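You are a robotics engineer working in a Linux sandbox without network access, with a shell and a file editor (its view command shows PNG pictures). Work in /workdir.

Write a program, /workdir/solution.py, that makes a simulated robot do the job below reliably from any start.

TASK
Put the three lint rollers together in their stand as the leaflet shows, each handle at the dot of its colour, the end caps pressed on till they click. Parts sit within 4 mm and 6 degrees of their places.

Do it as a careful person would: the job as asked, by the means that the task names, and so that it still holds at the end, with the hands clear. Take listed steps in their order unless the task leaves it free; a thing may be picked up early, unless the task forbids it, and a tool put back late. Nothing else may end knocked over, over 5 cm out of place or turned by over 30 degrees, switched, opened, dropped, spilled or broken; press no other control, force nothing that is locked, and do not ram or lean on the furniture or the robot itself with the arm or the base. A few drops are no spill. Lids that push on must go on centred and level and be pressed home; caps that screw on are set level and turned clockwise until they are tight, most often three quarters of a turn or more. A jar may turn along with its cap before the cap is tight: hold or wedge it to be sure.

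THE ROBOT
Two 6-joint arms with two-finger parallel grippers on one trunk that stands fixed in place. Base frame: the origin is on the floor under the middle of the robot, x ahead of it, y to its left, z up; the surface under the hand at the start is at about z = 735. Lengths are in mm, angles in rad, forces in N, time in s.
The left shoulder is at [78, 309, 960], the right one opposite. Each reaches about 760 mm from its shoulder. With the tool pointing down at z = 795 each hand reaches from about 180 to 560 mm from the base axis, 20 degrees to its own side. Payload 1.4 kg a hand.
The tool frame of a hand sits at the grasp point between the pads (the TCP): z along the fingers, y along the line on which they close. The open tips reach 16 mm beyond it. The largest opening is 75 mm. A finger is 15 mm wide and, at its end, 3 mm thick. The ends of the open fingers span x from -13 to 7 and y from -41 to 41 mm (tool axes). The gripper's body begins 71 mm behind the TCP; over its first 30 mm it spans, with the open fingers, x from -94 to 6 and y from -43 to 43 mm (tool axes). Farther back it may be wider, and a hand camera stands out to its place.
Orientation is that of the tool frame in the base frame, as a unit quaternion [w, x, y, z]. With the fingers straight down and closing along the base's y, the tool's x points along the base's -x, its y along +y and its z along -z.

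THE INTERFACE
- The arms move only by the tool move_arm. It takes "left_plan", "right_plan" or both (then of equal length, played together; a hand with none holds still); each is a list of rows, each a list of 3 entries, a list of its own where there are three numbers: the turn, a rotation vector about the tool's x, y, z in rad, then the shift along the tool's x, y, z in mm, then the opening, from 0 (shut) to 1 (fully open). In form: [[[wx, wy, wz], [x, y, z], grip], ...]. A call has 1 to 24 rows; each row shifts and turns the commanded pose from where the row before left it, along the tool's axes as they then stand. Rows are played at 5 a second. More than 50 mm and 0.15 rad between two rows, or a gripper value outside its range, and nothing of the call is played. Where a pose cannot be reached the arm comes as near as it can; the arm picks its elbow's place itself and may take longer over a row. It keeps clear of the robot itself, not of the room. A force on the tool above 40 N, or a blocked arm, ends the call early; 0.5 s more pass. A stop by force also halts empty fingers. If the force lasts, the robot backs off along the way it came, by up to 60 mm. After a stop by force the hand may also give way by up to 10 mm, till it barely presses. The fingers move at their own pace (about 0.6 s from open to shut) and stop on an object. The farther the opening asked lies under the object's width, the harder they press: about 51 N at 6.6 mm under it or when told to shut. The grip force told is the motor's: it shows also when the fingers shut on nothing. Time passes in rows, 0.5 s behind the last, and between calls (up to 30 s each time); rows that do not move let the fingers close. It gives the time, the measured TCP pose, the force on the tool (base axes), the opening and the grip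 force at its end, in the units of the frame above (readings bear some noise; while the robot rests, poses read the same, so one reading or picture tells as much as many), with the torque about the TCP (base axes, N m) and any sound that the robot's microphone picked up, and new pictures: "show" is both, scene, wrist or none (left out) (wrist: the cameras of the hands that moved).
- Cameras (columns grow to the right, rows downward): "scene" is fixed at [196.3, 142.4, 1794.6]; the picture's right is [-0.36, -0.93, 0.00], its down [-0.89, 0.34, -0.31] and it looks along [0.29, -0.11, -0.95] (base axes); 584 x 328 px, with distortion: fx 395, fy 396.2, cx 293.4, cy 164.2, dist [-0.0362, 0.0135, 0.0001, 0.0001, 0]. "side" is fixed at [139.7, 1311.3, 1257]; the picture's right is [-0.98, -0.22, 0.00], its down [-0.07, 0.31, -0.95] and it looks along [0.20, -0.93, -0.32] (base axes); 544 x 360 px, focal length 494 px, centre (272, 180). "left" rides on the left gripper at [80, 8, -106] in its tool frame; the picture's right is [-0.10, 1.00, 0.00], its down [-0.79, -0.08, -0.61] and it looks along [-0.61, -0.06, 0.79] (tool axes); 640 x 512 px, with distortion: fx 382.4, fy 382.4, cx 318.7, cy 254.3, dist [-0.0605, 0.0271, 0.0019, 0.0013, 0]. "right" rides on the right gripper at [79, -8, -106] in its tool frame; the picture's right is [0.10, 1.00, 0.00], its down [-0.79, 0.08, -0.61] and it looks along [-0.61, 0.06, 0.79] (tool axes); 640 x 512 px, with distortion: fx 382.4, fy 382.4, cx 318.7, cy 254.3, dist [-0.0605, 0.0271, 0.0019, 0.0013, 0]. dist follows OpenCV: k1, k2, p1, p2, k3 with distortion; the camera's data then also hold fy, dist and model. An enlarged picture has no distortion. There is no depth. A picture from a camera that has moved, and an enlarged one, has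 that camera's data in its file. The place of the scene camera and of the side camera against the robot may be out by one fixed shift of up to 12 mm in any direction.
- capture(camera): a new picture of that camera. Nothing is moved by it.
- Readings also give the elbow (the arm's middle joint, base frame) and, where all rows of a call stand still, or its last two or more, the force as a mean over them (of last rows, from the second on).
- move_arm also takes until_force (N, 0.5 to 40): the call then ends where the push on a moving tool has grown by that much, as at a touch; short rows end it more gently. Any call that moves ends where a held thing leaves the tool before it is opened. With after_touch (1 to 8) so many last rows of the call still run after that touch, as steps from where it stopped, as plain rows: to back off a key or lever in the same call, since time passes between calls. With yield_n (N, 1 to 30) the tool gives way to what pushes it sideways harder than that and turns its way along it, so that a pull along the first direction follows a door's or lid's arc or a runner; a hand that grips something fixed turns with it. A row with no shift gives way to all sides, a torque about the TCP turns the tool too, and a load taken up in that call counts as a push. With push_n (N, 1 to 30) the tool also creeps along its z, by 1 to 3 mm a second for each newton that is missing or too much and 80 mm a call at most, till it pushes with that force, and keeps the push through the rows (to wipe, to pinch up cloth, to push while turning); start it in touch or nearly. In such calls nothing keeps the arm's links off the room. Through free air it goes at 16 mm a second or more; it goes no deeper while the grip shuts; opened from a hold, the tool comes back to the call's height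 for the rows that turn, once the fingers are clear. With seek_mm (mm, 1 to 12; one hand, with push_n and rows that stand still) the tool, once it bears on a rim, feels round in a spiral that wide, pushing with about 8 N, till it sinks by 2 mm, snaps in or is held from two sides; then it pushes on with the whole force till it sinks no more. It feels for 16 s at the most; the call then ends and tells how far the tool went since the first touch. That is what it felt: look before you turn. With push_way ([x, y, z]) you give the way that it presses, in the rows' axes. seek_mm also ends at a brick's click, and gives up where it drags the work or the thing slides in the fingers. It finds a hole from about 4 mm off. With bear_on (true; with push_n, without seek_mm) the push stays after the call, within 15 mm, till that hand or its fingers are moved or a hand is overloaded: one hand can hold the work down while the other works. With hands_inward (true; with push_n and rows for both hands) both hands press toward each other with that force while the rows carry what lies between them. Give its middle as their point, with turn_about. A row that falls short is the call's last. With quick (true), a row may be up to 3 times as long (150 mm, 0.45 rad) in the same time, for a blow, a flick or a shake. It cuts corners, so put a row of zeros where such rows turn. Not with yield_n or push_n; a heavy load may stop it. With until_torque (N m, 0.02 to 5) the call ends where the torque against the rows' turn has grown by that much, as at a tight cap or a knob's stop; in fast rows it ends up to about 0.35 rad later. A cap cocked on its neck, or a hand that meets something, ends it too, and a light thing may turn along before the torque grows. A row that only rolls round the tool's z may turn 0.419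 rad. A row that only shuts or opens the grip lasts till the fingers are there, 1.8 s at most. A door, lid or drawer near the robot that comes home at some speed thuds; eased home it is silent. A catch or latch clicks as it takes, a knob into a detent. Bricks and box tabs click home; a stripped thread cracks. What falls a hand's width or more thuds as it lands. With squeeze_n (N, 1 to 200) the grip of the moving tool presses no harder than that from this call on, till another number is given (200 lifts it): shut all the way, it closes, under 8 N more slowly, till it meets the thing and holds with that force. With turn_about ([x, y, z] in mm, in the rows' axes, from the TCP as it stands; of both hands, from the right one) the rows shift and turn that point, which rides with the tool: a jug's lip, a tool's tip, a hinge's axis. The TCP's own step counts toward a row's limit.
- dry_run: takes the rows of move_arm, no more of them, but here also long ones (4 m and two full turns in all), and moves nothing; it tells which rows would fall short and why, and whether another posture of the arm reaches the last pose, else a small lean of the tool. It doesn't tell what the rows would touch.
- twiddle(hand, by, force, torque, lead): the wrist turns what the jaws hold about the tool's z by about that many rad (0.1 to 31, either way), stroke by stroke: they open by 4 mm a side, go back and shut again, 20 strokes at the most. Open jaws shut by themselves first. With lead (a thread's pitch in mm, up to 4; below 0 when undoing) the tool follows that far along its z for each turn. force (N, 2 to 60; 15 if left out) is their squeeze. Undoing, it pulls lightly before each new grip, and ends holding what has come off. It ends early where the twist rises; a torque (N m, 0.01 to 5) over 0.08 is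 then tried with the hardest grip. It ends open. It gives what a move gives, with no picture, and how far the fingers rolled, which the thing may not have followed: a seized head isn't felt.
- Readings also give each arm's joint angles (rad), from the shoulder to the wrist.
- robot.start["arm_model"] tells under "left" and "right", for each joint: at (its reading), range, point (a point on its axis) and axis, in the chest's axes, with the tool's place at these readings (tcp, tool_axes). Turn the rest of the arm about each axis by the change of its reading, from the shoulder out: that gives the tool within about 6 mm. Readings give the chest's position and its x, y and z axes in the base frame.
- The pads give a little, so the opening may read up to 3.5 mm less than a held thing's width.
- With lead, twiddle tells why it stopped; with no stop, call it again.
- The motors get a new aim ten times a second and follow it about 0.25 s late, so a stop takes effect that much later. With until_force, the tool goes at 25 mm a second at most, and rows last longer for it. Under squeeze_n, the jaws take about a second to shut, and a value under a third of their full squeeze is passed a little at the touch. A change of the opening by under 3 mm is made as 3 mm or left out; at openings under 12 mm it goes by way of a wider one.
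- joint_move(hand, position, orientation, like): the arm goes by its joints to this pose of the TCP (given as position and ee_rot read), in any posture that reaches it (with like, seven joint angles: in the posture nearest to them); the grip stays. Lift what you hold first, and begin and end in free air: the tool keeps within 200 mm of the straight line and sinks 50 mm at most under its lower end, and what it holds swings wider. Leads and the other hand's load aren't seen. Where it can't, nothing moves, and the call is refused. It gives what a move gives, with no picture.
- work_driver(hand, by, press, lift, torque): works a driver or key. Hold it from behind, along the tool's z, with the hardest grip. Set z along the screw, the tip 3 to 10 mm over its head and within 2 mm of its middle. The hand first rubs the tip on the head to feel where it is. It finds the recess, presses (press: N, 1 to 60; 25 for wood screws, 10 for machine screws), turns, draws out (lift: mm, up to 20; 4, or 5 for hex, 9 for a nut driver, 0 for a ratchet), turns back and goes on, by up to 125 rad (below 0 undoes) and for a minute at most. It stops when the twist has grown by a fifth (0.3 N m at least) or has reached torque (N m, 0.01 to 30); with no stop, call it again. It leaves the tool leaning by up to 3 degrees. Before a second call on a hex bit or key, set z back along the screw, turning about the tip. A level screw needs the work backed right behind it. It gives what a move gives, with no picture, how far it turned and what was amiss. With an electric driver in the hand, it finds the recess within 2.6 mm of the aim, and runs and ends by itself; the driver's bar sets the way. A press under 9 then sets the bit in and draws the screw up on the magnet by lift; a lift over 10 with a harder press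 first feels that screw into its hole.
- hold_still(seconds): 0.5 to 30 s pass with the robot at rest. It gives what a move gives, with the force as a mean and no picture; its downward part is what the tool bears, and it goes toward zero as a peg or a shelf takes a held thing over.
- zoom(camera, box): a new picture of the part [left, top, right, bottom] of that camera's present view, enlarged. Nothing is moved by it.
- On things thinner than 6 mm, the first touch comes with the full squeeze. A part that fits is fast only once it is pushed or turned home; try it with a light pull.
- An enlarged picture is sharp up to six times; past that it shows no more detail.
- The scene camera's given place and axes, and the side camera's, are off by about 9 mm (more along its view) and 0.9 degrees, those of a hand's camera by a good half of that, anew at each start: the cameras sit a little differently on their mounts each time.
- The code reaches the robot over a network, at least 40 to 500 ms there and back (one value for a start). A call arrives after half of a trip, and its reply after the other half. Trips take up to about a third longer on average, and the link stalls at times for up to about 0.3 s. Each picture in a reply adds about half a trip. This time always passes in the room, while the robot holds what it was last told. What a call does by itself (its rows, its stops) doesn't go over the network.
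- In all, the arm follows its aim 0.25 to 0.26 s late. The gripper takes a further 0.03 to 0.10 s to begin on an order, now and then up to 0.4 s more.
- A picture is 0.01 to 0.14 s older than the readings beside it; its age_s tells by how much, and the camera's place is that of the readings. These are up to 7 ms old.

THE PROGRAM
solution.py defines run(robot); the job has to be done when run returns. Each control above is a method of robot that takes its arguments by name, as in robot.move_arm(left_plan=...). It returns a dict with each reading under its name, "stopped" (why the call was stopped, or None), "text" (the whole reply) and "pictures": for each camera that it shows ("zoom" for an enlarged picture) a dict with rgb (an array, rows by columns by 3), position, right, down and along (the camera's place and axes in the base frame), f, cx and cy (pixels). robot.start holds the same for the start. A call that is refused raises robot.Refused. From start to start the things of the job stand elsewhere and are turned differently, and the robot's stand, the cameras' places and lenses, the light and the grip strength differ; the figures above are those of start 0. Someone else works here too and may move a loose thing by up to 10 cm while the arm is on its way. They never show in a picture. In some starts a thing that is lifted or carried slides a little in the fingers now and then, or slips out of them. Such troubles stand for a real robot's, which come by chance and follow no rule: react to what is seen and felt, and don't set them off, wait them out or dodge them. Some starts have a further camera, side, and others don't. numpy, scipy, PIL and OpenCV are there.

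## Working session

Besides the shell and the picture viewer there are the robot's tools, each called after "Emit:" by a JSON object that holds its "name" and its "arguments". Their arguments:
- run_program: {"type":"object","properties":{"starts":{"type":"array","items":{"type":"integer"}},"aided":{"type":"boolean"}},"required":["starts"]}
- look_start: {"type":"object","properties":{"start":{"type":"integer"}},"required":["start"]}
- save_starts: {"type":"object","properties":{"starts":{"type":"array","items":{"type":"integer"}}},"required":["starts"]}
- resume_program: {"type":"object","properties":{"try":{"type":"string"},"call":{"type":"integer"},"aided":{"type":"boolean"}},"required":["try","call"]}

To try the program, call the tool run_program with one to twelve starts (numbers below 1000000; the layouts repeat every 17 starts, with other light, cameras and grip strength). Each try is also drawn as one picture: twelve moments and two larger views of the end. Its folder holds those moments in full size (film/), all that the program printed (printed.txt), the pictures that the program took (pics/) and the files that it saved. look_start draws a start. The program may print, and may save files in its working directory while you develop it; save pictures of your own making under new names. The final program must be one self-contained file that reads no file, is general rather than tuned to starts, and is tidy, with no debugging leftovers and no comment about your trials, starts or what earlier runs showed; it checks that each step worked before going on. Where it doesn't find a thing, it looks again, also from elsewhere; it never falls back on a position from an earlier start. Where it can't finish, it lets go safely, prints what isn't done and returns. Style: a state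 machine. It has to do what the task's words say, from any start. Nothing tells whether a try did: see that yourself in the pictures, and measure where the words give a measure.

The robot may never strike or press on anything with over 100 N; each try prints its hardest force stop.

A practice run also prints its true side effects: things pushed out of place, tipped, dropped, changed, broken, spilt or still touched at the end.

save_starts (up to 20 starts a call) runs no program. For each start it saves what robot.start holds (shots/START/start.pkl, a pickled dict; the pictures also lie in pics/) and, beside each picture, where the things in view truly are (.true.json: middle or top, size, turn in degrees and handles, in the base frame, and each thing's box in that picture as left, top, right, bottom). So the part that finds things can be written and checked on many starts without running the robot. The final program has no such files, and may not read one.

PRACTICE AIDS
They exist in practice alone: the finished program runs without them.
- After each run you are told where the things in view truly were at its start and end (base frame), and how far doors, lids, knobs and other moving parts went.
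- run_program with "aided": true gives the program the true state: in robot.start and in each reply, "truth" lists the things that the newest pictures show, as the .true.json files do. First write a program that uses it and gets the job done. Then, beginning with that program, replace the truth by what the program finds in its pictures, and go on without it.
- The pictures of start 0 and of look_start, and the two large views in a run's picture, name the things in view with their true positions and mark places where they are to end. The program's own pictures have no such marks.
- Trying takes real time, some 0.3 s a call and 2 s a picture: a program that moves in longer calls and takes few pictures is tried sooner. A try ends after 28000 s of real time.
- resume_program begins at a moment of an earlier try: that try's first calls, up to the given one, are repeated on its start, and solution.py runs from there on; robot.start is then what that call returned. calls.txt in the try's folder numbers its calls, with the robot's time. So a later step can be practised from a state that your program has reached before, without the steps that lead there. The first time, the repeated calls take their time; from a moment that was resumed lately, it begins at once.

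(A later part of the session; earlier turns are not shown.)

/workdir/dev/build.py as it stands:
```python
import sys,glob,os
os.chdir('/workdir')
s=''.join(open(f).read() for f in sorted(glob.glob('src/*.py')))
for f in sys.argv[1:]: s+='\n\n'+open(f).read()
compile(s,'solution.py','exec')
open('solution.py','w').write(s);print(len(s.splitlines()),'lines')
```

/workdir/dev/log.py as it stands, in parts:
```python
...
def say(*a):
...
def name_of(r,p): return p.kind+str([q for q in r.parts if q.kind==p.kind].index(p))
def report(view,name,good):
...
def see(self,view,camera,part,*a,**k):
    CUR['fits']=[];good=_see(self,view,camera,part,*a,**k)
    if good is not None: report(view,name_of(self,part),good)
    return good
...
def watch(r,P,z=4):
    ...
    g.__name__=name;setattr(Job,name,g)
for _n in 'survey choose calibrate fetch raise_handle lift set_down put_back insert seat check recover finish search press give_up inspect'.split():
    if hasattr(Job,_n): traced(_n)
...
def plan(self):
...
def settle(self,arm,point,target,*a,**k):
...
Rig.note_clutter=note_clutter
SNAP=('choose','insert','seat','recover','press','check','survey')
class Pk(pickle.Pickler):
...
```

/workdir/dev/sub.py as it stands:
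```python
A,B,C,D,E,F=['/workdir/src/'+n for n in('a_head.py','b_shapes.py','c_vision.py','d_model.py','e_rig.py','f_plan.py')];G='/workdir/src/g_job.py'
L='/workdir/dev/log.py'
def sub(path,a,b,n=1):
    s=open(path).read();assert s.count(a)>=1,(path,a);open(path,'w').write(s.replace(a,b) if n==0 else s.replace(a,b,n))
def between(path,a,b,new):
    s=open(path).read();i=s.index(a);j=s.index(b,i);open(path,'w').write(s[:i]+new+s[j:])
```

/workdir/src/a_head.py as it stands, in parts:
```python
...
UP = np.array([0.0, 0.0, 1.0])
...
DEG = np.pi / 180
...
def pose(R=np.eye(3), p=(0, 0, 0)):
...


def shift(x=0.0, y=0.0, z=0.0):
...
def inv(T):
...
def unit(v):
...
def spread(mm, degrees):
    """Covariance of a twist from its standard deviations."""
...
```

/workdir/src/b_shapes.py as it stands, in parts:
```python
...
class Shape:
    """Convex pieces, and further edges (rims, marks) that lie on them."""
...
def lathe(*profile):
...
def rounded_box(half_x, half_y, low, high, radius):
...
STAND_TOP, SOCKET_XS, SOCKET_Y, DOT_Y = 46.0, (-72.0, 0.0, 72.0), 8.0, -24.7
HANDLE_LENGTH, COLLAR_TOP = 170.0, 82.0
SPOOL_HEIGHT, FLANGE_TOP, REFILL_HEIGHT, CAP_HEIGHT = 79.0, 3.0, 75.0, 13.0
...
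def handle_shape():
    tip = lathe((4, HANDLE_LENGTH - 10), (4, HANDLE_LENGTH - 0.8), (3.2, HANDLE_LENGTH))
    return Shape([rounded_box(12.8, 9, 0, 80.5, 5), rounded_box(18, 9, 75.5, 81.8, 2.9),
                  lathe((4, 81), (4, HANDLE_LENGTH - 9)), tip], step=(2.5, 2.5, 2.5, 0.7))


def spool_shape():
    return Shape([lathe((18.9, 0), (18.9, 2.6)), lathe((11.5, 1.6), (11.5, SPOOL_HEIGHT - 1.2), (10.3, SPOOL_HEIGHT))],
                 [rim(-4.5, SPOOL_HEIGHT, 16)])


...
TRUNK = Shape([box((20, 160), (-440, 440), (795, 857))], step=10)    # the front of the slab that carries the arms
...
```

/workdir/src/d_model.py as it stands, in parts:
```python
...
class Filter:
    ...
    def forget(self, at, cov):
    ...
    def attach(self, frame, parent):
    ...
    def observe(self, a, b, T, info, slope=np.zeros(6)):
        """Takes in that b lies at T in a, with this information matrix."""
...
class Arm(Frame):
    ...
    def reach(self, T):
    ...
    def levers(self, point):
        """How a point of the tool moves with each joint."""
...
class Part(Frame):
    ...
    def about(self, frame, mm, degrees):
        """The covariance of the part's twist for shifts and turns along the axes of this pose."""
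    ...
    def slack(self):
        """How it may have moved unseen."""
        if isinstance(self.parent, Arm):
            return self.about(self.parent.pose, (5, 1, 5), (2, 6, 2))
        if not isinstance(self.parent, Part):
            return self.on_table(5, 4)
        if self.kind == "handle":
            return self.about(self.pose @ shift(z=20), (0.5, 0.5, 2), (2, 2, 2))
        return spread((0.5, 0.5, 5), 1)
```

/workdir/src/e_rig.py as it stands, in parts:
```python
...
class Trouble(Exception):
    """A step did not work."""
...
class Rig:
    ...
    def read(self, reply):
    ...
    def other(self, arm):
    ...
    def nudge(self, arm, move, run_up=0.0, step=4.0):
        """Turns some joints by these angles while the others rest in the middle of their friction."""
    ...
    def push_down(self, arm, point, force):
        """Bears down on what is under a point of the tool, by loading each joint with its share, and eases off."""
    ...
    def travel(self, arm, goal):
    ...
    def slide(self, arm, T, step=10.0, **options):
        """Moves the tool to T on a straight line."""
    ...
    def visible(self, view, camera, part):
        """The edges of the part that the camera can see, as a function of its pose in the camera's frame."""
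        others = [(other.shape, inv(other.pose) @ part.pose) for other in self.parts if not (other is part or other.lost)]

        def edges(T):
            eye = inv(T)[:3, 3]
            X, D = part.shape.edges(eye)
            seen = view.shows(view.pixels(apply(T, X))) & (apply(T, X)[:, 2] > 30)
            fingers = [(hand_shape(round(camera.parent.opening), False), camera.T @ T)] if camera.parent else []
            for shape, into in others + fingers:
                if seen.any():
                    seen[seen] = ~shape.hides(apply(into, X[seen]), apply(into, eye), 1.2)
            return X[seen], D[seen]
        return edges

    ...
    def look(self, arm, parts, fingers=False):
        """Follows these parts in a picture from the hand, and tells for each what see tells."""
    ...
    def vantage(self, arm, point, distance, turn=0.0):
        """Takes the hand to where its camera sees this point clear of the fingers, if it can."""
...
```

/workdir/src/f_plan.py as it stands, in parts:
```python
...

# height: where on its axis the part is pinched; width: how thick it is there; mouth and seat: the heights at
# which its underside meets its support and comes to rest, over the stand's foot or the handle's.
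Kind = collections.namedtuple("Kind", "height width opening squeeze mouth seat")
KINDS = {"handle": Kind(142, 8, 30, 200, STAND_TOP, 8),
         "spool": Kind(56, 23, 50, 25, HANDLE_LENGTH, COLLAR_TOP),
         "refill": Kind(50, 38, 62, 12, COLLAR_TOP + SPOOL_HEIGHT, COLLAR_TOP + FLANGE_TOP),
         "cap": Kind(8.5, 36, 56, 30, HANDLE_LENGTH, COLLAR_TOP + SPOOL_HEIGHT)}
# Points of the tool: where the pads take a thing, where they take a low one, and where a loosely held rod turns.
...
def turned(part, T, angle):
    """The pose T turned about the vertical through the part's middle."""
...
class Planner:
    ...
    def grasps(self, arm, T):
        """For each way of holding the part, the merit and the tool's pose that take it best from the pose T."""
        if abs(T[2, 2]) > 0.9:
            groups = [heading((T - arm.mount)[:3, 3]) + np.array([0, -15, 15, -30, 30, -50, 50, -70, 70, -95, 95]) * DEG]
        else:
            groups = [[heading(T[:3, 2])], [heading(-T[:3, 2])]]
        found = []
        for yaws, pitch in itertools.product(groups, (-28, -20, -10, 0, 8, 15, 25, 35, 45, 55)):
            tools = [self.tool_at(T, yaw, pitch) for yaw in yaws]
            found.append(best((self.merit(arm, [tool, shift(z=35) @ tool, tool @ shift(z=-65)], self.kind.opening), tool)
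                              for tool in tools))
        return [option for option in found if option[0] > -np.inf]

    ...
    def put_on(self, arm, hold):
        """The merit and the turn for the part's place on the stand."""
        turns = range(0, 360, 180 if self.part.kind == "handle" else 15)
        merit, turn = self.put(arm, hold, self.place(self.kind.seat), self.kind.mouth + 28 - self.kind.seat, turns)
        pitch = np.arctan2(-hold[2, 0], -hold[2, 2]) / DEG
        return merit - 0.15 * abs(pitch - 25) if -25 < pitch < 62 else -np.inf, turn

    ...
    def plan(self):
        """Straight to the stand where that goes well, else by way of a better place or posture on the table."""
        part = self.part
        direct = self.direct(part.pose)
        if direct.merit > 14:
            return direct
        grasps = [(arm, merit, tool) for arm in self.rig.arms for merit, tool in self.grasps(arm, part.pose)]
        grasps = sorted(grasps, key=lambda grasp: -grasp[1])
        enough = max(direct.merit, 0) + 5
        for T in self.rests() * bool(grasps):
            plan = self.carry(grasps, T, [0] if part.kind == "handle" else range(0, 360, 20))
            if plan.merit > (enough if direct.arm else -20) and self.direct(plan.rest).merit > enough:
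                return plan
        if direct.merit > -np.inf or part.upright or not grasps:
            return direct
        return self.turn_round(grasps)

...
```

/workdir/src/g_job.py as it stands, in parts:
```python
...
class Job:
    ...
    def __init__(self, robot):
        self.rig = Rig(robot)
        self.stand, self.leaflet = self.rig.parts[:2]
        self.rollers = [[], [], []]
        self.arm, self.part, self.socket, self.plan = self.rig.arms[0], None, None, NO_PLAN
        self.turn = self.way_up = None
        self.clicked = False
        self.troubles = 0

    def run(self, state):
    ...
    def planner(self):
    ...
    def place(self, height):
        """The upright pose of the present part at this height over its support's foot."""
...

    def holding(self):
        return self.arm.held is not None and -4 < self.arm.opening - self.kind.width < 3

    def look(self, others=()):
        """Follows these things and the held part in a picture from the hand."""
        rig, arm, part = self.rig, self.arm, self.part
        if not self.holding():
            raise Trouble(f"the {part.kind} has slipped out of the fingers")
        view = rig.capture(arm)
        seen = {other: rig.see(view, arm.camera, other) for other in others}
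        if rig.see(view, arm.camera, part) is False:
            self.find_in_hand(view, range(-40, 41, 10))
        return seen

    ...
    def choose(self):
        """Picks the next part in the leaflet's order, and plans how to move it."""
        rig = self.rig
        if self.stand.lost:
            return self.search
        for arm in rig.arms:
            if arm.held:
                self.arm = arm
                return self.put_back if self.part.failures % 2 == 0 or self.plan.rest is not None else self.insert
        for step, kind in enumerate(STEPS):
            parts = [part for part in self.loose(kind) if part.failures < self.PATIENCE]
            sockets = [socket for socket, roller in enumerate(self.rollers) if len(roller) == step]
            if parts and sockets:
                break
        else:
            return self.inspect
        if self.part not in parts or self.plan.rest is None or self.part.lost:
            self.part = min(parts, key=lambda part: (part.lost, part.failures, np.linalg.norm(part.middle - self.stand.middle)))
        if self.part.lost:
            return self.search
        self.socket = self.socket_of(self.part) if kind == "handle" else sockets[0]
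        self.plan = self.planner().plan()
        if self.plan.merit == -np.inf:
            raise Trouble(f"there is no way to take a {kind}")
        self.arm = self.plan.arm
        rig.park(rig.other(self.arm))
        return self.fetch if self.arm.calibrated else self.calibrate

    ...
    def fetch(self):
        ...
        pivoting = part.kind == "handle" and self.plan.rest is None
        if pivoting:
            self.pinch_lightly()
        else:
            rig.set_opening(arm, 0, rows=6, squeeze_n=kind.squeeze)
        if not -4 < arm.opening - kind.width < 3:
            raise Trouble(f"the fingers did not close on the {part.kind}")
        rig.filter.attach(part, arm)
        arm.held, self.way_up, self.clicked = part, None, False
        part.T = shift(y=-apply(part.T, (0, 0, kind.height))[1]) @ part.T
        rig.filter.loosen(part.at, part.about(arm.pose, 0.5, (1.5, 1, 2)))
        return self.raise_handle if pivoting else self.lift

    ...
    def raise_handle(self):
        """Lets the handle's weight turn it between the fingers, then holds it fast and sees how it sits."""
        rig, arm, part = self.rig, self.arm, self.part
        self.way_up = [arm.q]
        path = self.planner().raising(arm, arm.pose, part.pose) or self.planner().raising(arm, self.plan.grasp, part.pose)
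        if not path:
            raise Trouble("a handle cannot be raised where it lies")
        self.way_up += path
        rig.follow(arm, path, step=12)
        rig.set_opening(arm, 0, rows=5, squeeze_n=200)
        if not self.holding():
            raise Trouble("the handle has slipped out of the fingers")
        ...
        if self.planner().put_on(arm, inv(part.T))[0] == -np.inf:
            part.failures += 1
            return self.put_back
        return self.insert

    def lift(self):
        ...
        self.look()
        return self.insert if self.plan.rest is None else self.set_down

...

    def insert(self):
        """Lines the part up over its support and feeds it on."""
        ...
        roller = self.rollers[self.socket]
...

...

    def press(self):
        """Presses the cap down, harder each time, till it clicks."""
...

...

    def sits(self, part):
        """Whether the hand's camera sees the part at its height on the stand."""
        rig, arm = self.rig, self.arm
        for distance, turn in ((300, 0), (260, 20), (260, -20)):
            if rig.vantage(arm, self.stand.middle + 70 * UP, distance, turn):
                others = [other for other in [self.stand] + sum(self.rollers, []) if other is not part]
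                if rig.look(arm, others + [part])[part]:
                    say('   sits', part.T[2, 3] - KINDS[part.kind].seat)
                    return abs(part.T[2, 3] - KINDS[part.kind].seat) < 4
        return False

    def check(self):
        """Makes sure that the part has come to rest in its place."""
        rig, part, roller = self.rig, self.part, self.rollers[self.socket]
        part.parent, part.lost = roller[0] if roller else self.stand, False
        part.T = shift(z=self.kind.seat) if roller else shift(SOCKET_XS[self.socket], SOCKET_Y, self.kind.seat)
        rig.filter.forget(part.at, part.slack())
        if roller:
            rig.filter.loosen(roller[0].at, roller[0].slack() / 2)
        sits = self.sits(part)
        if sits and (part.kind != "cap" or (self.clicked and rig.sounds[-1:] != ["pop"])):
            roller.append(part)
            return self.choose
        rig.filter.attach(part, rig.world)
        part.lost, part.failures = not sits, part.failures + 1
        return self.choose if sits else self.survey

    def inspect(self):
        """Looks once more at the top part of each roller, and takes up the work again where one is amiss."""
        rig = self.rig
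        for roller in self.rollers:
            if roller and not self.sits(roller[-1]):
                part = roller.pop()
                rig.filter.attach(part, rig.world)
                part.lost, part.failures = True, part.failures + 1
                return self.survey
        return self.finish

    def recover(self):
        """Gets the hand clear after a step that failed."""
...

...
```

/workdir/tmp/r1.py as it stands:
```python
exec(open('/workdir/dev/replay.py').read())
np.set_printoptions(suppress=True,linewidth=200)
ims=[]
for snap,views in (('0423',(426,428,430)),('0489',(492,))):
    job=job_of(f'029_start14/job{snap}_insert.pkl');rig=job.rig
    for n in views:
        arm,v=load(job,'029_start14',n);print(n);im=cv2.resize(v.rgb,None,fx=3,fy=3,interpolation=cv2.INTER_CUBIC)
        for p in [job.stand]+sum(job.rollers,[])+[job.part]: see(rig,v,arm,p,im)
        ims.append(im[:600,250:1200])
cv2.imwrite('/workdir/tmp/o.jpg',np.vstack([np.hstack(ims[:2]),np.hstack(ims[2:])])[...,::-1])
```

View /workdir/tmp/o.jpg

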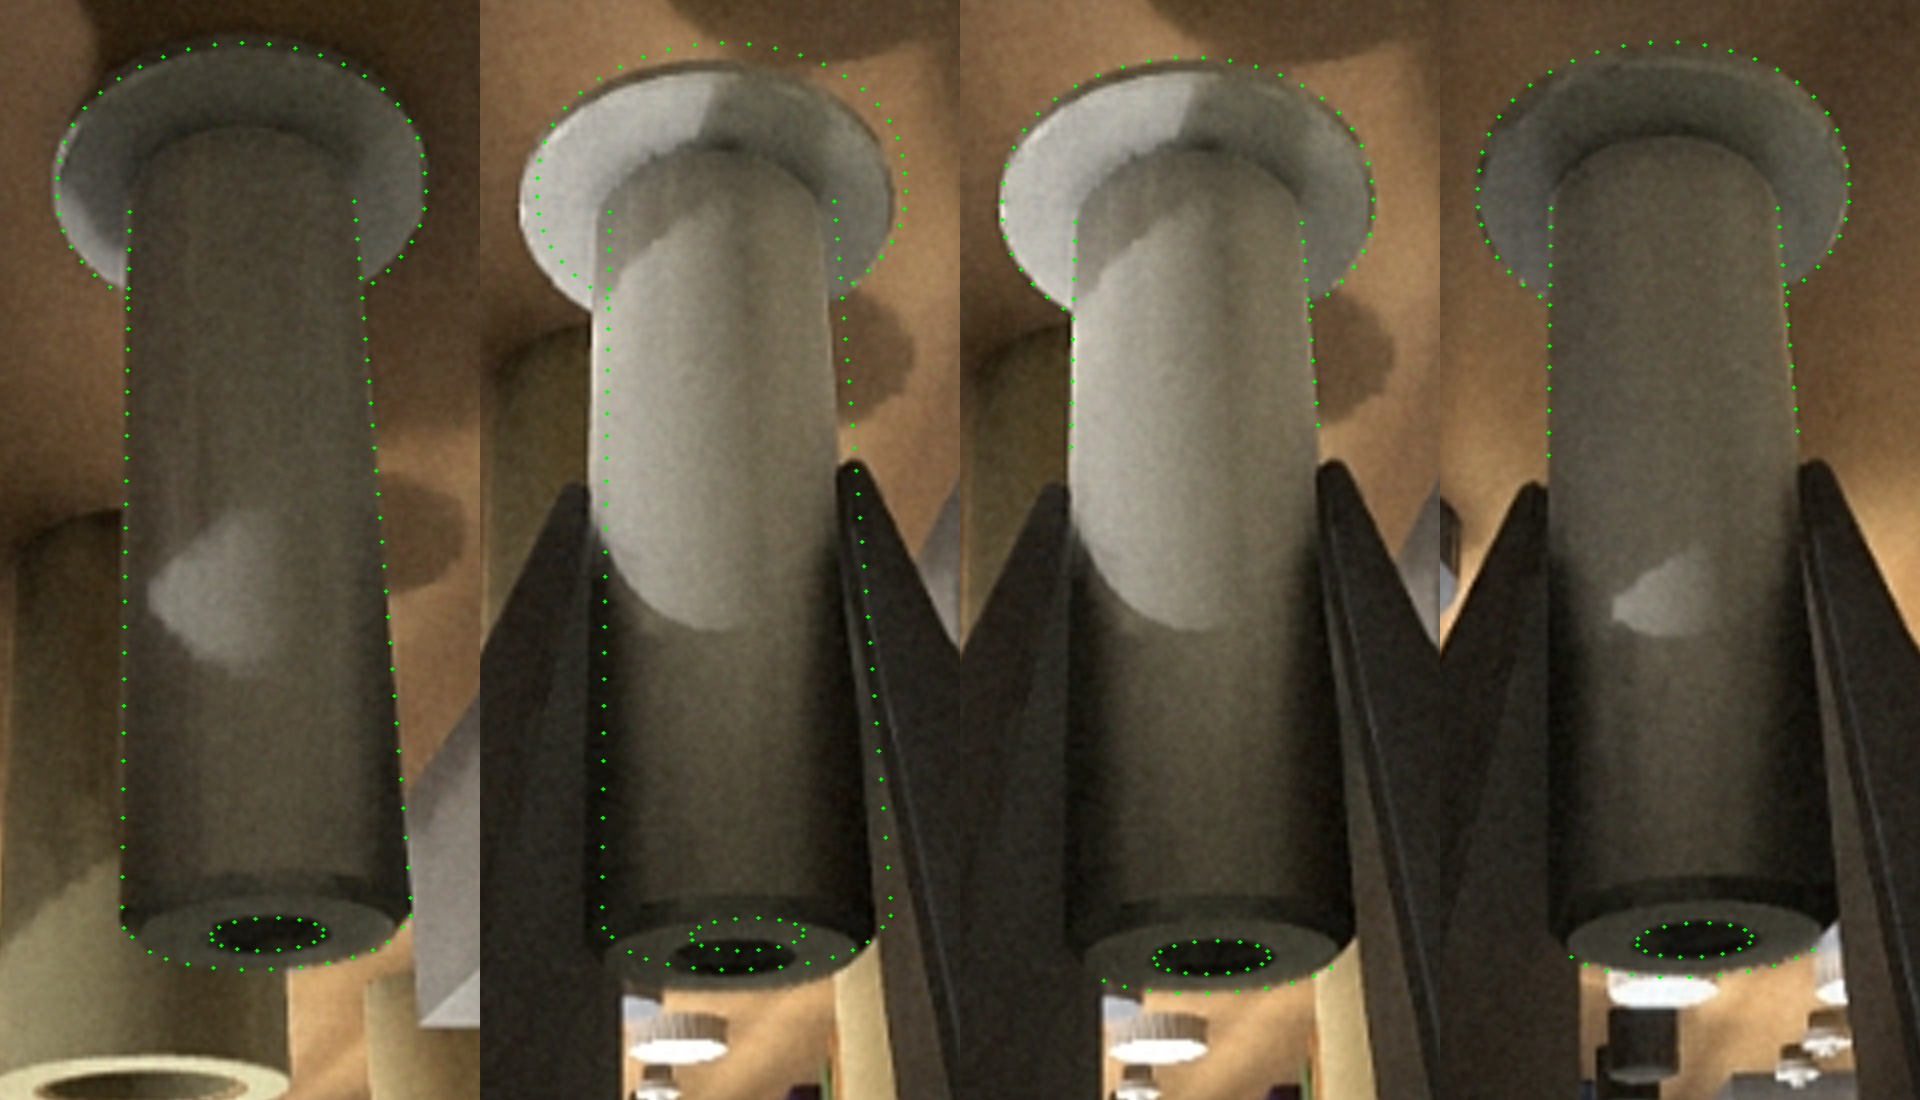

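```bash
cd /workdir && cp -r src tmp/bak2 && cat > tmp/e.py <<'EOF'
exec(open('/workdir/dev/sub.py').read())
between(B,"    tip = lathe((4, HANDLE_LENGTH - 10)","def spool_shape",'''    tip = lathe((2, HANDLE_LENGTH - 4), (4, HANDLE_LENGTH - 0.8), (3.2, HANDLE_LENGTH))
    return Shape([rounded_box(12.8, 9, 0, 80.5, 5), rounded_box(18, 9, 75.5, 81.8, 2.9),
                  lathe((4, 81), (4, HANDLE_LENGTH - 0.8)), tip], step=(2.5, 2.5, 2.5, 0.7))


''')
sub(E,'''for other in self.parts if not (other is part or other.lost)]
''','''for other in self.parts if not (other is part or other.lost)]
        others.append((TRUNK, part.pose))
''')
between(D,'''        if self.kind == "handle":
            return self.about(self.pose @ shift(z=20)''','''        return spread((0.5, 0.5, 5), 1)''','')
sub(D,"        return spread((0.5, 0.5, 5), 1)","        return spread((0.5, 0.5, 0.3), (0.3, 0.3, 2))")
sub(F,'''# height: where on its axis the part is pinched; width: how thick it is there; mouth and seat: the heights at
# which its underside meets its support and comes to rest, over the stand's foot or the handle's.
Kind = collections.namedtuple("Kind", "height width opening squeeze mouth seat")
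KINDS = {"handle": Kind(142, 8, 30, 200, STAND_TOP, 8),
         "spool": Kind(56, 23, 50, 25, HANDLE_LENGTH, COLLAR_TOP),
         "refill": Kind(50, 38, 62, 12, COLLAR_TOP + SPOOL_HEIGHT, COLLAR_TOP + FLANGE_TOP),
         "cap": Kind(8.5, 36, 56, 30, HANDLE_LENGTH, COLLAR_TOP + SPOOL_HEIGHT)}''','''# height: where on its axis the part is pinched; width: how thick it is there; mouth and seat: the heights at which
# its underside meets its support and comes to rest, over the stand's foot or the handle's; bevel: the depth of the lead-in.
Kind = collections.namedtuple("Kind", "height width opening squeeze mouth bevel seat")
KINDS = {"handle": Kind(142, 8, 30, 200, STAND_TOP, 4, 8),
         "spool": Kind(56, 23, 50, 22, HANDLE_LENGTH, 1, COLLAR_TOP),
         "refill": Kind(50, 38, 62, 12, COLLAR_TOP + SPOOL_HEIGHT, 1, COLLAR_TOP + FLANGE_TOP),
         "cap": Kind(8.5, 36, 56, 30, HANDLE_LENGTH, 1, COLLAR_TOP + SPOOL_HEIGHT)}''')
sub(F,"(-28, -20, -10, 0, 8, 15, 25, 35, 45, 55)","(-28, -20, -10, 0, 8, 15, 22, 30, 38, 46, 55)")
sub(F,"return merit - 0.15 * abs(pitch - 25) if -25 < pitch < 62 else -np.inf, turn","return merit - 0.15 * abs(pitch - 18) - max(0, -pitch) if -25 < pitch < 62 else -np.inf, turn")
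sub(F,"self.kind.mouth + 28 - self.kind.seat","self.kind.mouth + 32 - self.kind.seat")
between(G,"    def insert(self):","    def press(self):",'''    def tool_for(self, height):
        """The tool's pose that holds the part upright at this height over its support's foot."""
        return turned(self.part, self.place(height), self.turn * DEG) @ inv(self.part.T)

    def bring(self):
        """Carries the part to above its support, and sees that the stand is still there."""
        rig, arm, kind = self.rig, self.arm, self.kind
        merit, self.turn = self.planner().put_on(arm, inv(self.part.T))
        if merit == -np.inf:
            raise Trouble(f"the {self.part.kind} cannot be brought to its place as it is held")
        stops = [(kind.mouth + 32, 0)]
        if self.part.kind == "handle":
            stops.insert(0, (kind.mouth + 55, max(0, 3.2 * np.arccos(-self.tool_for(0)[2, 2]) / DEG - 45)))
        for height, back in stops:
            tool = self.tool_for(height)
            rig.travel(arm, arm.reach(shift(*back * unit(tool[:3, 0] * (1, 1, 0))) @ tool))
            seen = self.look(self.built())
            if seen.count(False) > seen.count(True):
                self.stand.lost = True
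                raise Trouble("the stand is not where it was")
        return self.insert

    def insert(self):
        """Lines the part up and feeds it on. Where it meets a rim instead, that tells its height, and it is tried again."""
        rig, arm, part, kind = self.rig, self.arm, self.part, self.kind
        roller = self.rollers[self.socket]
        for aside in ((0, 0), (0, 0), (1.8, 0), (-1.8, 0), (0, 1.5), (0, -1.5), (3.5, 0), (-3.5, 0)):
            aside = shift(*aside @ unit(arm.pose[:3, :2].T * (1, 1, 0)))
            rig.slide(arm, self.tool_for(kind.mouth + 17))
            self.look(self.built())
            foot, drift = part.T[:3, 3], arm.levers(part.T[:3, 3])[:, 1]
            rig.slide(arm, shift(*(9 * drift / drift[2])) @ aside @ self.tool_for(kind.mouth - 1), step=4)
            self.look(self.built())
            target = (aside @ self.place(kind.mouth - kind.bevel))[:3, 3]
            if not rig.settle(arm, foot, target, (0.6, 0.6, 1), along_shoulder=True):
                rig.travel(arm, arm.reach(self.tool_for(kind.mouth + 20)))
                continue
            watch(rig, part.pose[:3, 3], 6)
            rig.nudge(arm, np.eye(6)[1] * (kind.mouth - 11 - self.height()) / drift[2])
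            watch(rig, part.pose[:3, 3], 6)
            if not roller and 2 < kind.mouth - self.height() < 6:
                rig.push_down(arm, foot, 10)
                watch(rig, part.pose[:3, 3], 6)
            if self.height() < kind.mouth - 4 - kind.bevel / 2:
                return self.press if part.kind == "cap" else self.seat
            if roller and self.height() < kind.mouth + 6:
                self.look(other for other in self.built() if other not in roller)
                touching = shift(z=kind.mouth - self.height()) @ part.pose
                rig.filter.observe(roller[0], part, inv(roller[0].pose) @ touching, np.diag([0, 0, 5, 0, 0, 0]))
                watch(rig, part.pose[:3, 3], 6)
                self.mount(roller[0])
        raise Trouble(f"the {part.kind} does not go on")

''')
sub(G,'''    def holding(self):''','''    def built(self):
        return [self.stand] + sum(self.rollers, [])

    def mount(self, part, doubt=0):
        """Takes the part to sit in its place on the present roller."""
        seat = KINDS[part.kind].seat
        if part.kind == "handle":
            part.parent, part.T = self.stand, shift(SOCKET_XS[self.socket], SOCKET_Y, seat)
        else:
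            part.parent, part.T = self.rollers[self.socket][0], shift(z=seat)
        part.lost = False
        self.rig.filter.forget(part.at, part.slack() + doubt)

    def holding(self):''')
sub(G,"seen = {other: rig.see(view, arm.camera, other) for other in others}","seen = [rig.see(view, arm.camera, other) for other in others]")
sub(G,"return self.put_back if self.part.failures % 2 == 0 or self.plan.rest is not None else self.insert","return self.bring if self.attempts < 2 and self.plan.rest is None else self.put_back")
sub(G,"        self.troubles = 0\n","        self.troubles = self.attempts = 0\n")
sub(G,"arm.held, self.way_up, self.clicked = part, None, False","arm.held, self.way_up, self.clicked, self.attempts = part, None, False, 0")
sub(G,"        part.failures += 1\n        over =","        part.failures += 1\n        self.attempts += 1\n        over =")
sub(G,"            return self.put_back\n        return self.insert","            return self.put_back\n        return self.bring")
sub(G,"return self.insert if self.plan.rest is None else self.set_down","return self.bring if self.plan.rest is None else self.set_down")
sub(G,"part.about(arm.pose, 0.5, (1.5, 1, 2))","part.about(arm.pose, (1, 0.5, 1), (1.5, 1, 2))")
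between(G,"    def sits(self, part):","    def recover(self):",'''    def sits(self, part):
        """Whether the hand's camera sees the part at its height on the present roller."""
        rig, arm = self.rig, self.arm
        self.mount(part, spread((0.5, 0.5, 5), 1))
        for distance, turn in ((300, 0), (260, 20), (260, -20)):
            if rig.vantage(arm, self.stand.middle + 70 * UP, distance, turn):
                if rig.look(arm, [other for other in self.built() if other is not part] + [part])[part]:
                    say('   sits', part.T[2, 3] - KINDS[part.kind].seat)
                    return abs(part.T[2, 3] - KINDS[part.kind].seat) < 4
        return False

    def check(self):
        """Makes sure that the part has come to rest in its place."""
        rig, part, roller = self.rig, self.part, self.rollers[self.socket]
        if roller:
            self.mount(roller[0])
        sits = self.sits(part)
        if sits and (part.kind != "cap" or (self.clicked and rig.sounds[-1:] != ["pop"])):
            self.mount(part)
            roller.append(part)
            return self.choose
        rig.filter.attach(part, rig.world)
        part.lost, part.failures = not sits, part.failures + 1
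        return self.choose if sits else self.survey

    def inspect(self):
        """Looks once more at the top part of each roller, and takes up the work again where one is amiss."""
        for self.socket, roller in enumerate(self.rollers):
            if roller and not self.sits(roller[-1]):
                part = roller.pop()
                self.rig.filter.attach(part, self.rig.world)
                part.lost, part.failures = True, part.failures + 1
                return self.survey
        return self.finish

''')
sub(L,"'survey choose calibrate fetch","'survey bring choose calibrate fetch")
sub(L,"SNAP=('choose','insert',","SNAP=('choose','bring','insert',")
sub(L,"    if good is not None: report(view,name_of(self,part),good)","    if good is not None or CUR['fits'][0].expected>=30: report(view,name_of(self,part),good)")
EOF
python3 tmp/e.py && python3 dev/build.py dev/log.py && python3 tmp/r1.py 2>&1 | cut -c1-150; python3 dev/plans.py 11 12 14 16
```

```text
1835 lines
426
   stand0 True [61/63 1.00 u1.00 s1 [ 0.4 -1.4 -0.4 -0.2 -0.  -0. ]]
   handle1 True [86/96 0.90 u0.26 s2 [ 0.4  0.2 -0.1  0.1 -0.1 -0.2]] [86/96 0.91 u0.20 s2 [ 0.6  0.3 -0.   0.2 -0.3 -0.2]]
   handle2 True [144/162 0.89 u0.71 s1 [ 0.1 -0.1 -0.4 -0.2  0.   0.4]]
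   handle0 True [136/160 0.85 u0.64 s2 [-0.2 -0.3 -0.2 -0.4  0.3  0.4]]
   spool1 True [75/87 0.84 u0.58 s1 [ 0.  -0.  -0.1  0.  -0.1  0.4]]
428
   stand0 True [76/77 1.00 u1.00 s10 [-1.5  0.6 -0.3 -0.   0.1  0.3]]
   handle1 True [79/82 0.96 u0.89 s2 [-0.1 -0.  -0.  -0.1 -0.2  0.1]]
   handle2 True [137/162 0.85 u0.69 s1 [ 0.  -0.1 -0.  -0.1 -0.   0.2]]
   handle0 True [134/159 0.84 u0.68 s1 [-0.  -0.1  0.1 -0.1  0.   0.2]]
   spool1 True [74/88 0.84 u0.40 s0 [ 0.  -0.  -0.   0.  -0.1  3.2]] [71/88 0.82 u0.36 s0 [ 0.  -0.2 -0.2  0.1 -0.1 -4.6]]
430
   stand0 True [69/73 0.95 u0.79 s0 [ 0.   0.1  0.2  0.  -0.   0. ]]
   handle1 True [75/80 0.95 u0.93 s0 [ 0.1 -0.  -0.1 -0.1 -0.1  0. ]]
   handle2 True [140/163 0.86 u0.71 s0 [ 0.1 -0.1 -0.  -0.  -0.   0.2]]
   handle0 True [138/160 0.86 u0.71 s0 [-0.  -0.1  0.  -0.   0.   0.1]]
   spool1 True [70/88 0.79 u0.48 s0 [ 0.   0.  -0.   0.  -0.  -0.4]] [76/88 0.86 u0.51 s0 [ 0.1  0.1 -0.1  0.2 -0.2  3.5]]
492
   stand0 None [25/26 1.00 u1.00 s1 [ 0.8 -1.  -0.2 -0.1 -0.  -0. ]]
   handle1 True [30/40 0.75 u0.29 s1 [ 0.5 -1.  -0.6 -0.1  0.1 -0.1]] [30/40 0.75 u0.28 s1 [ 0.3 -0.8 -0.5  0.   0.1 -0.2]]
   spool1 None [19/21 0.95 u0.91 s0 [ 0.1 -0.1  0.   0.1 -0.  -0. ]]
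   handle2 True [81/87 0.92 u0.44 s2 [ 0.5  0.3  0.2  0.1 -0.2  0.2]]
   handle0 True [147/164 0.90 u0.71 s0 [ 0.1  0.1  0.  -0.  -0.   0.2]]
   spool2 True [70/90 0.79 u0.53 s2 [-0.1  0.  -0.1  0.1  0.   0. ]] [70/90 0.79 u0.40 s0 [-0.2 -0.1 -0.3  0.4  0.2 -2.2]]
11 18s l52/p-10 l52/p-10 l48/p-10 l43/p22 l38/p8 l45/p22 l40/p8 l44/p22 r45/p30 l38/p22 r38/p38 r43/p-28[ 199 -252]>l39/p22
12 12s l44/p-10 l49/p-10 l47/p-0 l44/p22 l38/p8 l44/p22 l45/p22 l43/p22 l43/p38 l39/p22 l40/p22 l15/p-10[ 204 -103]
14 16s l41/p-10 l50/p-10 l52/p-10 l45/p22 r37/p38 r33/p55 l45/p22 l44/p22 r44/p30 l40/p15 r38/p-28[186 -10]>l39/p22 l39/p30
16 13s l52/p-10 l48/p-0 l48/p-10 r45/p30 l45/p22 l40/p8 r40/p46 r42/p38 l44/p30 r40/p22 l18/p-10[212  41] l40/p15
```

```bash
cd /workdir && sed -i 's/if direct.merit > 14:/if direct.merit > 20:/' src/f_plan.py && python3 dev/build.py dev/log.py; df -h /workdir | tail -1; du -sh runs
```

```text
1835 lines
/dev/vda        252G  3.1G   79G   4% /
1.7G	runs
```

Emit:
{"name": "run_program", "arguments": {"starts": [14,7,11,3], "aided": true}}

```text
start 14: the program ran to its end; ended at 882 s after 604 calls; force stops 0; side effects: none; picture: runs/030_start14/film.png
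truly, at the start (base frame, mm): roller stand middle [393.0, 132.0, 758.0], turned -91.0 degrees; red roller handle middle [372.0, 357.0, 744.0], turned -95.0 degrees; roller spool middle [290.0, 193.0, 774.0], turned 3.0 degrees; sticky refill middle [393.0, -124.0, 772.0], turned 51.0 degrees; yellow roller handle middle [334.0, 421.0, 744.0], turned -89.0 degrees; roller spool middle [207.0, 309.0, 774.0], turned -8.0 degrees; sticky refill middle [288.0, 111.0, 772.0], turned 99.0 degrees; blue roller handle middle [373.0, 283.0, 744.0], turned -90.0 degrees; roller spool middle [227.0, 118.0, 774.0], turned 8.0 degrees; sticky refill middle [521.0, -160.0, 772.0], turned 142.0 degrees; roller end cap middle [329.0, -50.0, 741.0], turned 74.0 degrees; roller end cap middle [186.0, -10.0, 741.0], turned 91.0 degrees; roller end cap middle [318.0, -228.0, 741.0], turned 154.0 degrees; conditioner bottle middle [430.0, -290.0, 774.0], turned -96.0 degrees; pot lid middle [350.0, -300.0, 740.0], turned -90.0 degrees; pot lid middle [275.0, -300.0, 740.0], turned -90.0 degrees
truly, at the end (base frame, mm): roller stand middle [393.0, 132.0, 758.0], turned -91.0 degrees; red roller handle middle [402.0, 203.0, 828.0], turned -91.0 degrees; roller spool middle [402.0, 203.0, 864.0], turned 48.0 degrees; sticky refill middle [401.0, 132.0, 865.0], turned 52.0 degrees; yellow roller handle middle [401.0, 132.0, 828.0], turned -92.0 degrees; roller spool middle [399.0, 60.0, 864.0], turned -86.0 degrees; sticky refill middle [402.0, 202.0, 865.0], turned 143.0 degrees; blue roller handle middle [399.0, 59.0, 828.0], turned -91.0 degrees; roller spool middle [401.0, 132.0, 864.0], turned -8.0 degrees; sticky refill middle [399.0, 61.0, 865.0], turned -176.0 degrees;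 roller end cap middle [402.0, 203.0, 911.0], turned 118.0 degrees; roller end cap middle [401.0, 132.0, 911.0], turned 124.0 degrees; roller end cap middle [399.0, 59.0, 911.0], turned -177.0 degrees; toothbrush handle middle [260.0, -660.0, 770.0], turned -90.0 degrees; night cream pot middle [255.0, -513.0, 750.0], turned -90.0 degrees; lip balm middle [255.0, -730.0, 766.0], turned -90.0 degrees
truly, parts that move: light switch rocker turns from -7 (shut) to 7 (open) degrees: 7 at the start, 7 to 7 on the way, 7 at the end
Trouble: the handle has slipped out of the fingers
Trouble: the handle has slipped out of the fingers
Trouble: the handle has slipped out of the fingers
All three rollers are together in their stand.

start 7: the program ran to its end; ended at 734 s after 483 calls; force stops 0; side effects: none; picture: runs/030_start7/film.png
truly, at the start (base frame, mm): roller stand middle [557.0, 195.0, 758.0], turned -82.0 degrees; red roller handle middle [480.0, 407.0, 744.0], turned -91.0 degrees; roller spool middle [448.0, 131.0, 774.0], turned 101.0 degrees; sticky refill middle [358.0, 126.0, 772.0], turned 24.0 degrees; yellow roller handle middle [527.0, 472.0, 744.0], turned -97.0 degrees; roller spool middle [382.0, 340.0, 774.0], turned 98.0 degrees; sticky refill middle [733.0, -119.0, 772.0], turned 77.0 degrees; blue roller handle middle [510.0, 346.0, 744.0], turned -89.0 degrees; roller spool middle [357.0, -97.0, 774.0], turned -43.0 degrees; sticky refill middle [440.0, -38.0, 772.0], turned -60.0 degrees; roller end cap middle [468.0, 39.0, 741.0], turned 105.0 degrees; roller end cap middle [383.0, 41.0, 741.0], turned 73.0 degrees; roller end cap middle [351.0, -165.0, 741.0], turned 85.0 degrees; pot lid middle [425.0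, -250.0, 740.0], turned -90.0 degrees; bottle cap middle [425.0, -320.0, 747.0], turned -90.0 degrees; pot lid middle [500.0, -250.0, 740.0], turned -90.0 degrees
truly, at the end (base frame, mm): roller stand middle [557.0, 195.0, 758.0], turned -82.0 degrees; red roller handle middle [555.0, 268.0, 828.0], turned -82.0 degrees; roller spool middle [556.0, 268.0, 864.0], turned 125.0 degrees; sticky refill middle [557.0, 268.0, 865.0], turned 44.0 degrees; yellow roller handle middle [565.0, 196.0, 828.0], turned -82.0 degrees; roller spool middle [565.0, 197.0, 864.0], turned 93.0 degrees; sticky refill middle [574.0, 125.0, 865.0], turned 114.0 degrees; blue roller handle middle [574.0, 125.0, 828.0], turned -82.0 degrees; roller spool middle [574.0, 125.0, 864.0], turned 24.0 degrees; sticky refill middle [566.0, 197.0, 865.0], turned -8.0 degrees; roller end cap middle [555.0, 268.0, 911.0], turned 143.0 degrees; roller end cap middle [565.0, 196.0, 911.0], turned 110.0 degrees; roller end cap middle [574.0, 125.0, 911.0], turned 139.0 degrees; toothbrush handle middle [410.0, -610.0, 770.0], turned -90.0 degrees; night cream pot middle [405.0, -463.0, 750.0], turned -90.0 degrees; lip balm middle [405.0, -680.0, 766.0], turned -90.0 degrees
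All three rollers are together in their stand.

start 11: the program ran to its end; ended at 809 s after 579 calls; force stops 0; side effects: none; picture: runs/030_start11/film.png
truly, at the start (base frame, mm): roller stand middle [394.0, 169.0, 758.0], turned -86.0 degrees; red roller handle middle [333.0, 407.0, 744.0], turned -94.0 degrees; roller spool middle [218.0, 223.0, 774.0], turned -178.0 degrees; sticky refill middle [226.0, 146.0, 772.0], turned -144.0 degrees; yellow roller handle middle [360.0, 469.0, 744.0], turned -93.0 degrees; roller spool middle [260.0, -133.0, 774.0], turned 177.0 degrees; sticky refill middle [470.0, -145.0, 772.0], turned 63.0 degrees; blue roller handle middle [360.0, 346.0, 744.0], turned -89.0 degrees; roller spool middle [306.0, 193.0, 774.0], turned 14.0 degrees; sticky refill middle [338.0, -23.0, 772.0], turned 139.0 degrees; roller end cap middle [294.0, 121.0, 741.0], turned 30.0 degrees; roller end cap middle [303.0, 44.0, 741.0], turned -178.0 degrees; roller end cap middle [199.0, -252.0, 741.0], turned -8.0 degrees; conditioner bottle middle [430.0, -240.0, 774.0], turned -96.0 degrees; pot lid middle [350.0, -250.0, 740.0], turned -90.0 degrees; pot lid middle [275.0, -250.0, 740.0], turned -90.0 degrees
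truly, at the end (base frame, mm): roller stand middle [394.0, 169.0, 758.0], turned -86.0 degrees; red roller handle middle [397.0, 241.0, 828.0], turned -87.0 degrees; roller spool middle [218.0, 223.0, 774.0], turned -178.0 degrees; sticky refill middle [396.0, 241.0, 865.0], turned -125.0 degrees; yellow roller handle middle [401.0, 169.0, 828.0], turned -86.0 degrees; roller spool middle [401.0, 169.0, 864.0], turned -119.0 degrees; sticky refill middle [470.0, -145.0, 772.0], turned 63.0 degrees; blue roller handle middle [290.0, 343.0, 744.0], turned -82.0 degrees; roller spool middle [397.0, 241.0, 864.0], turned 73.0 degrees; sticky refill middle [402.0, 170.0, 865.0], turned 143.0 degrees; roller end cap middle [397.0, 241.0, 911.0], turned 107.0 degrees; roller end cap middle [401.0, 169.0, 911.0], turned 169.0 degrees; roller end cap middle [199.0, -252.0, 741.0], turned -8.0 degrees; toothbrush handle middle [260.0, -610.0, 770.0], turned -90.0 degrees; lip balm middle [255.0, -680.0, 766.0], turned -90.0 degrees; night cream pot middle [255.0, -463.0, 750.0], turned -90.0 degrees
truly, parts that move: light switch rocker turns from -7 (shut) to 7 (open) degrees: 7 at the start, 7 to 7 on the way, 7 at the end
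Trouble: the handle has slipped out of the fingers
Trouble: the handle has slipped out of the fingers
Trouble: the left arm was stopped on its way: out of reach
Trouble: the left arm was stopped on its way: out of reach
Trouble: the left arm was stopped on its way: out of reach
Trouble: the left arm was stopped on its way: out of reach
Trouble: the left arm was stopped on its way: out of reach
Not done: handle of roller 3, spool of roller 3, refill of roller 3, cap of roller 3

start 3: the program ran to its end; ended at 804 s after 525 calls; force stops 0; side effects: none; picture: runs/030_start3/film.png
truly, at the start (base frame, mm): roller stand middle [485.0, 210.0, 758.0], turned -90.0 degrees; red roller handle middle [476.0, 458.0, 744.0], turned -91.0 degrees; roller spool middle [399.0, 320.0, 774.0], turned 65.0 degrees; sticky refill middle [395.0, 226.0, 772.0], turned 161.0 degrees; yellow roller handle middle [477.0, 524.0, 744.0], turned -91.0 degrees; roller spool middle [559.0, 260.0, 774.0], turned -91.0 degrees; sticky refill middle [438.0, -96.0, 772.0], turned 146.0 degrees; blue roller handle middle [477.0, 387.0, 744.0], turned -87.0 degrees; roller spool middle [311.0, 189.0, 774.0], turned 163.0 degrees; sticky refill middle [611.0, -146.0, 772.0], turned -160.0 degrees; roller end cap middle [399.0, 143.0, 741.0], turned 32.0 degrees; roller end cap middle [312.0, 72.0, 741.0], turned 119.0 degrees; roller end cap middle [359.0, -53.0, 741.0], turned -33.0 degrees; pot lid middle [375.0, -200.0, 740.0], turned -90.0 degrees; bottle cap middle [375.0, -270.0, 747.0], turned -90.0 degrees; pot lid middle [450.0, -200.0, 740.0], turned -90.0 degrees
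truly, at the end (base frame, mm): roller stand middle [485.0, 210.0, 758.0], turned -90.0 degrees; red roller handle middle [492.0, 282.0, 828.0], turned -90.0 degrees; roller spool middle [493.0, 211.0, 864.0], turned 79.0 degrees; sticky refill middle [493.0, 282.0, 865.0], turned 163.0 degrees; yellow roller handle middle [493.0, 211.0, 828.0], turned -90.0 degrees; roller spool middle [493.0, 282.0, 864.0], turned -44.0 degrees; sticky refill middle [494.0, 210.0, 865.0], turned -152.0 degrees; blue roller handle middle [493.0, 138.0, 828.0], turned -90.0 degrees; roller spool middle [493.0, 138.0, 864.0], turned 106.0 degrees; sticky refill middle [493.0, 139.0, 865.0], turned -98.0 degrees; roller end cap middle [493.0, 282.0, 911.0], turned 32.0 degrees; roller end cap middle [493.0, 211.0, 911.0], turned 150.0 degrees; roller end cap middle [493.0, 138.0, 911.0], turned -3.0 degrees; toothbrush handle middle [360.0, -560.0, 770.0], turned -90.0 degrees; lip balm middle [355.0, -630.0, 766.0], turned -90.0 degrees; night cream pot middle [355.0, -413.0, 750.0], turned -90.0 degrees
Trouble: no light hold on the rod
All three rollers are together in their stand.
```

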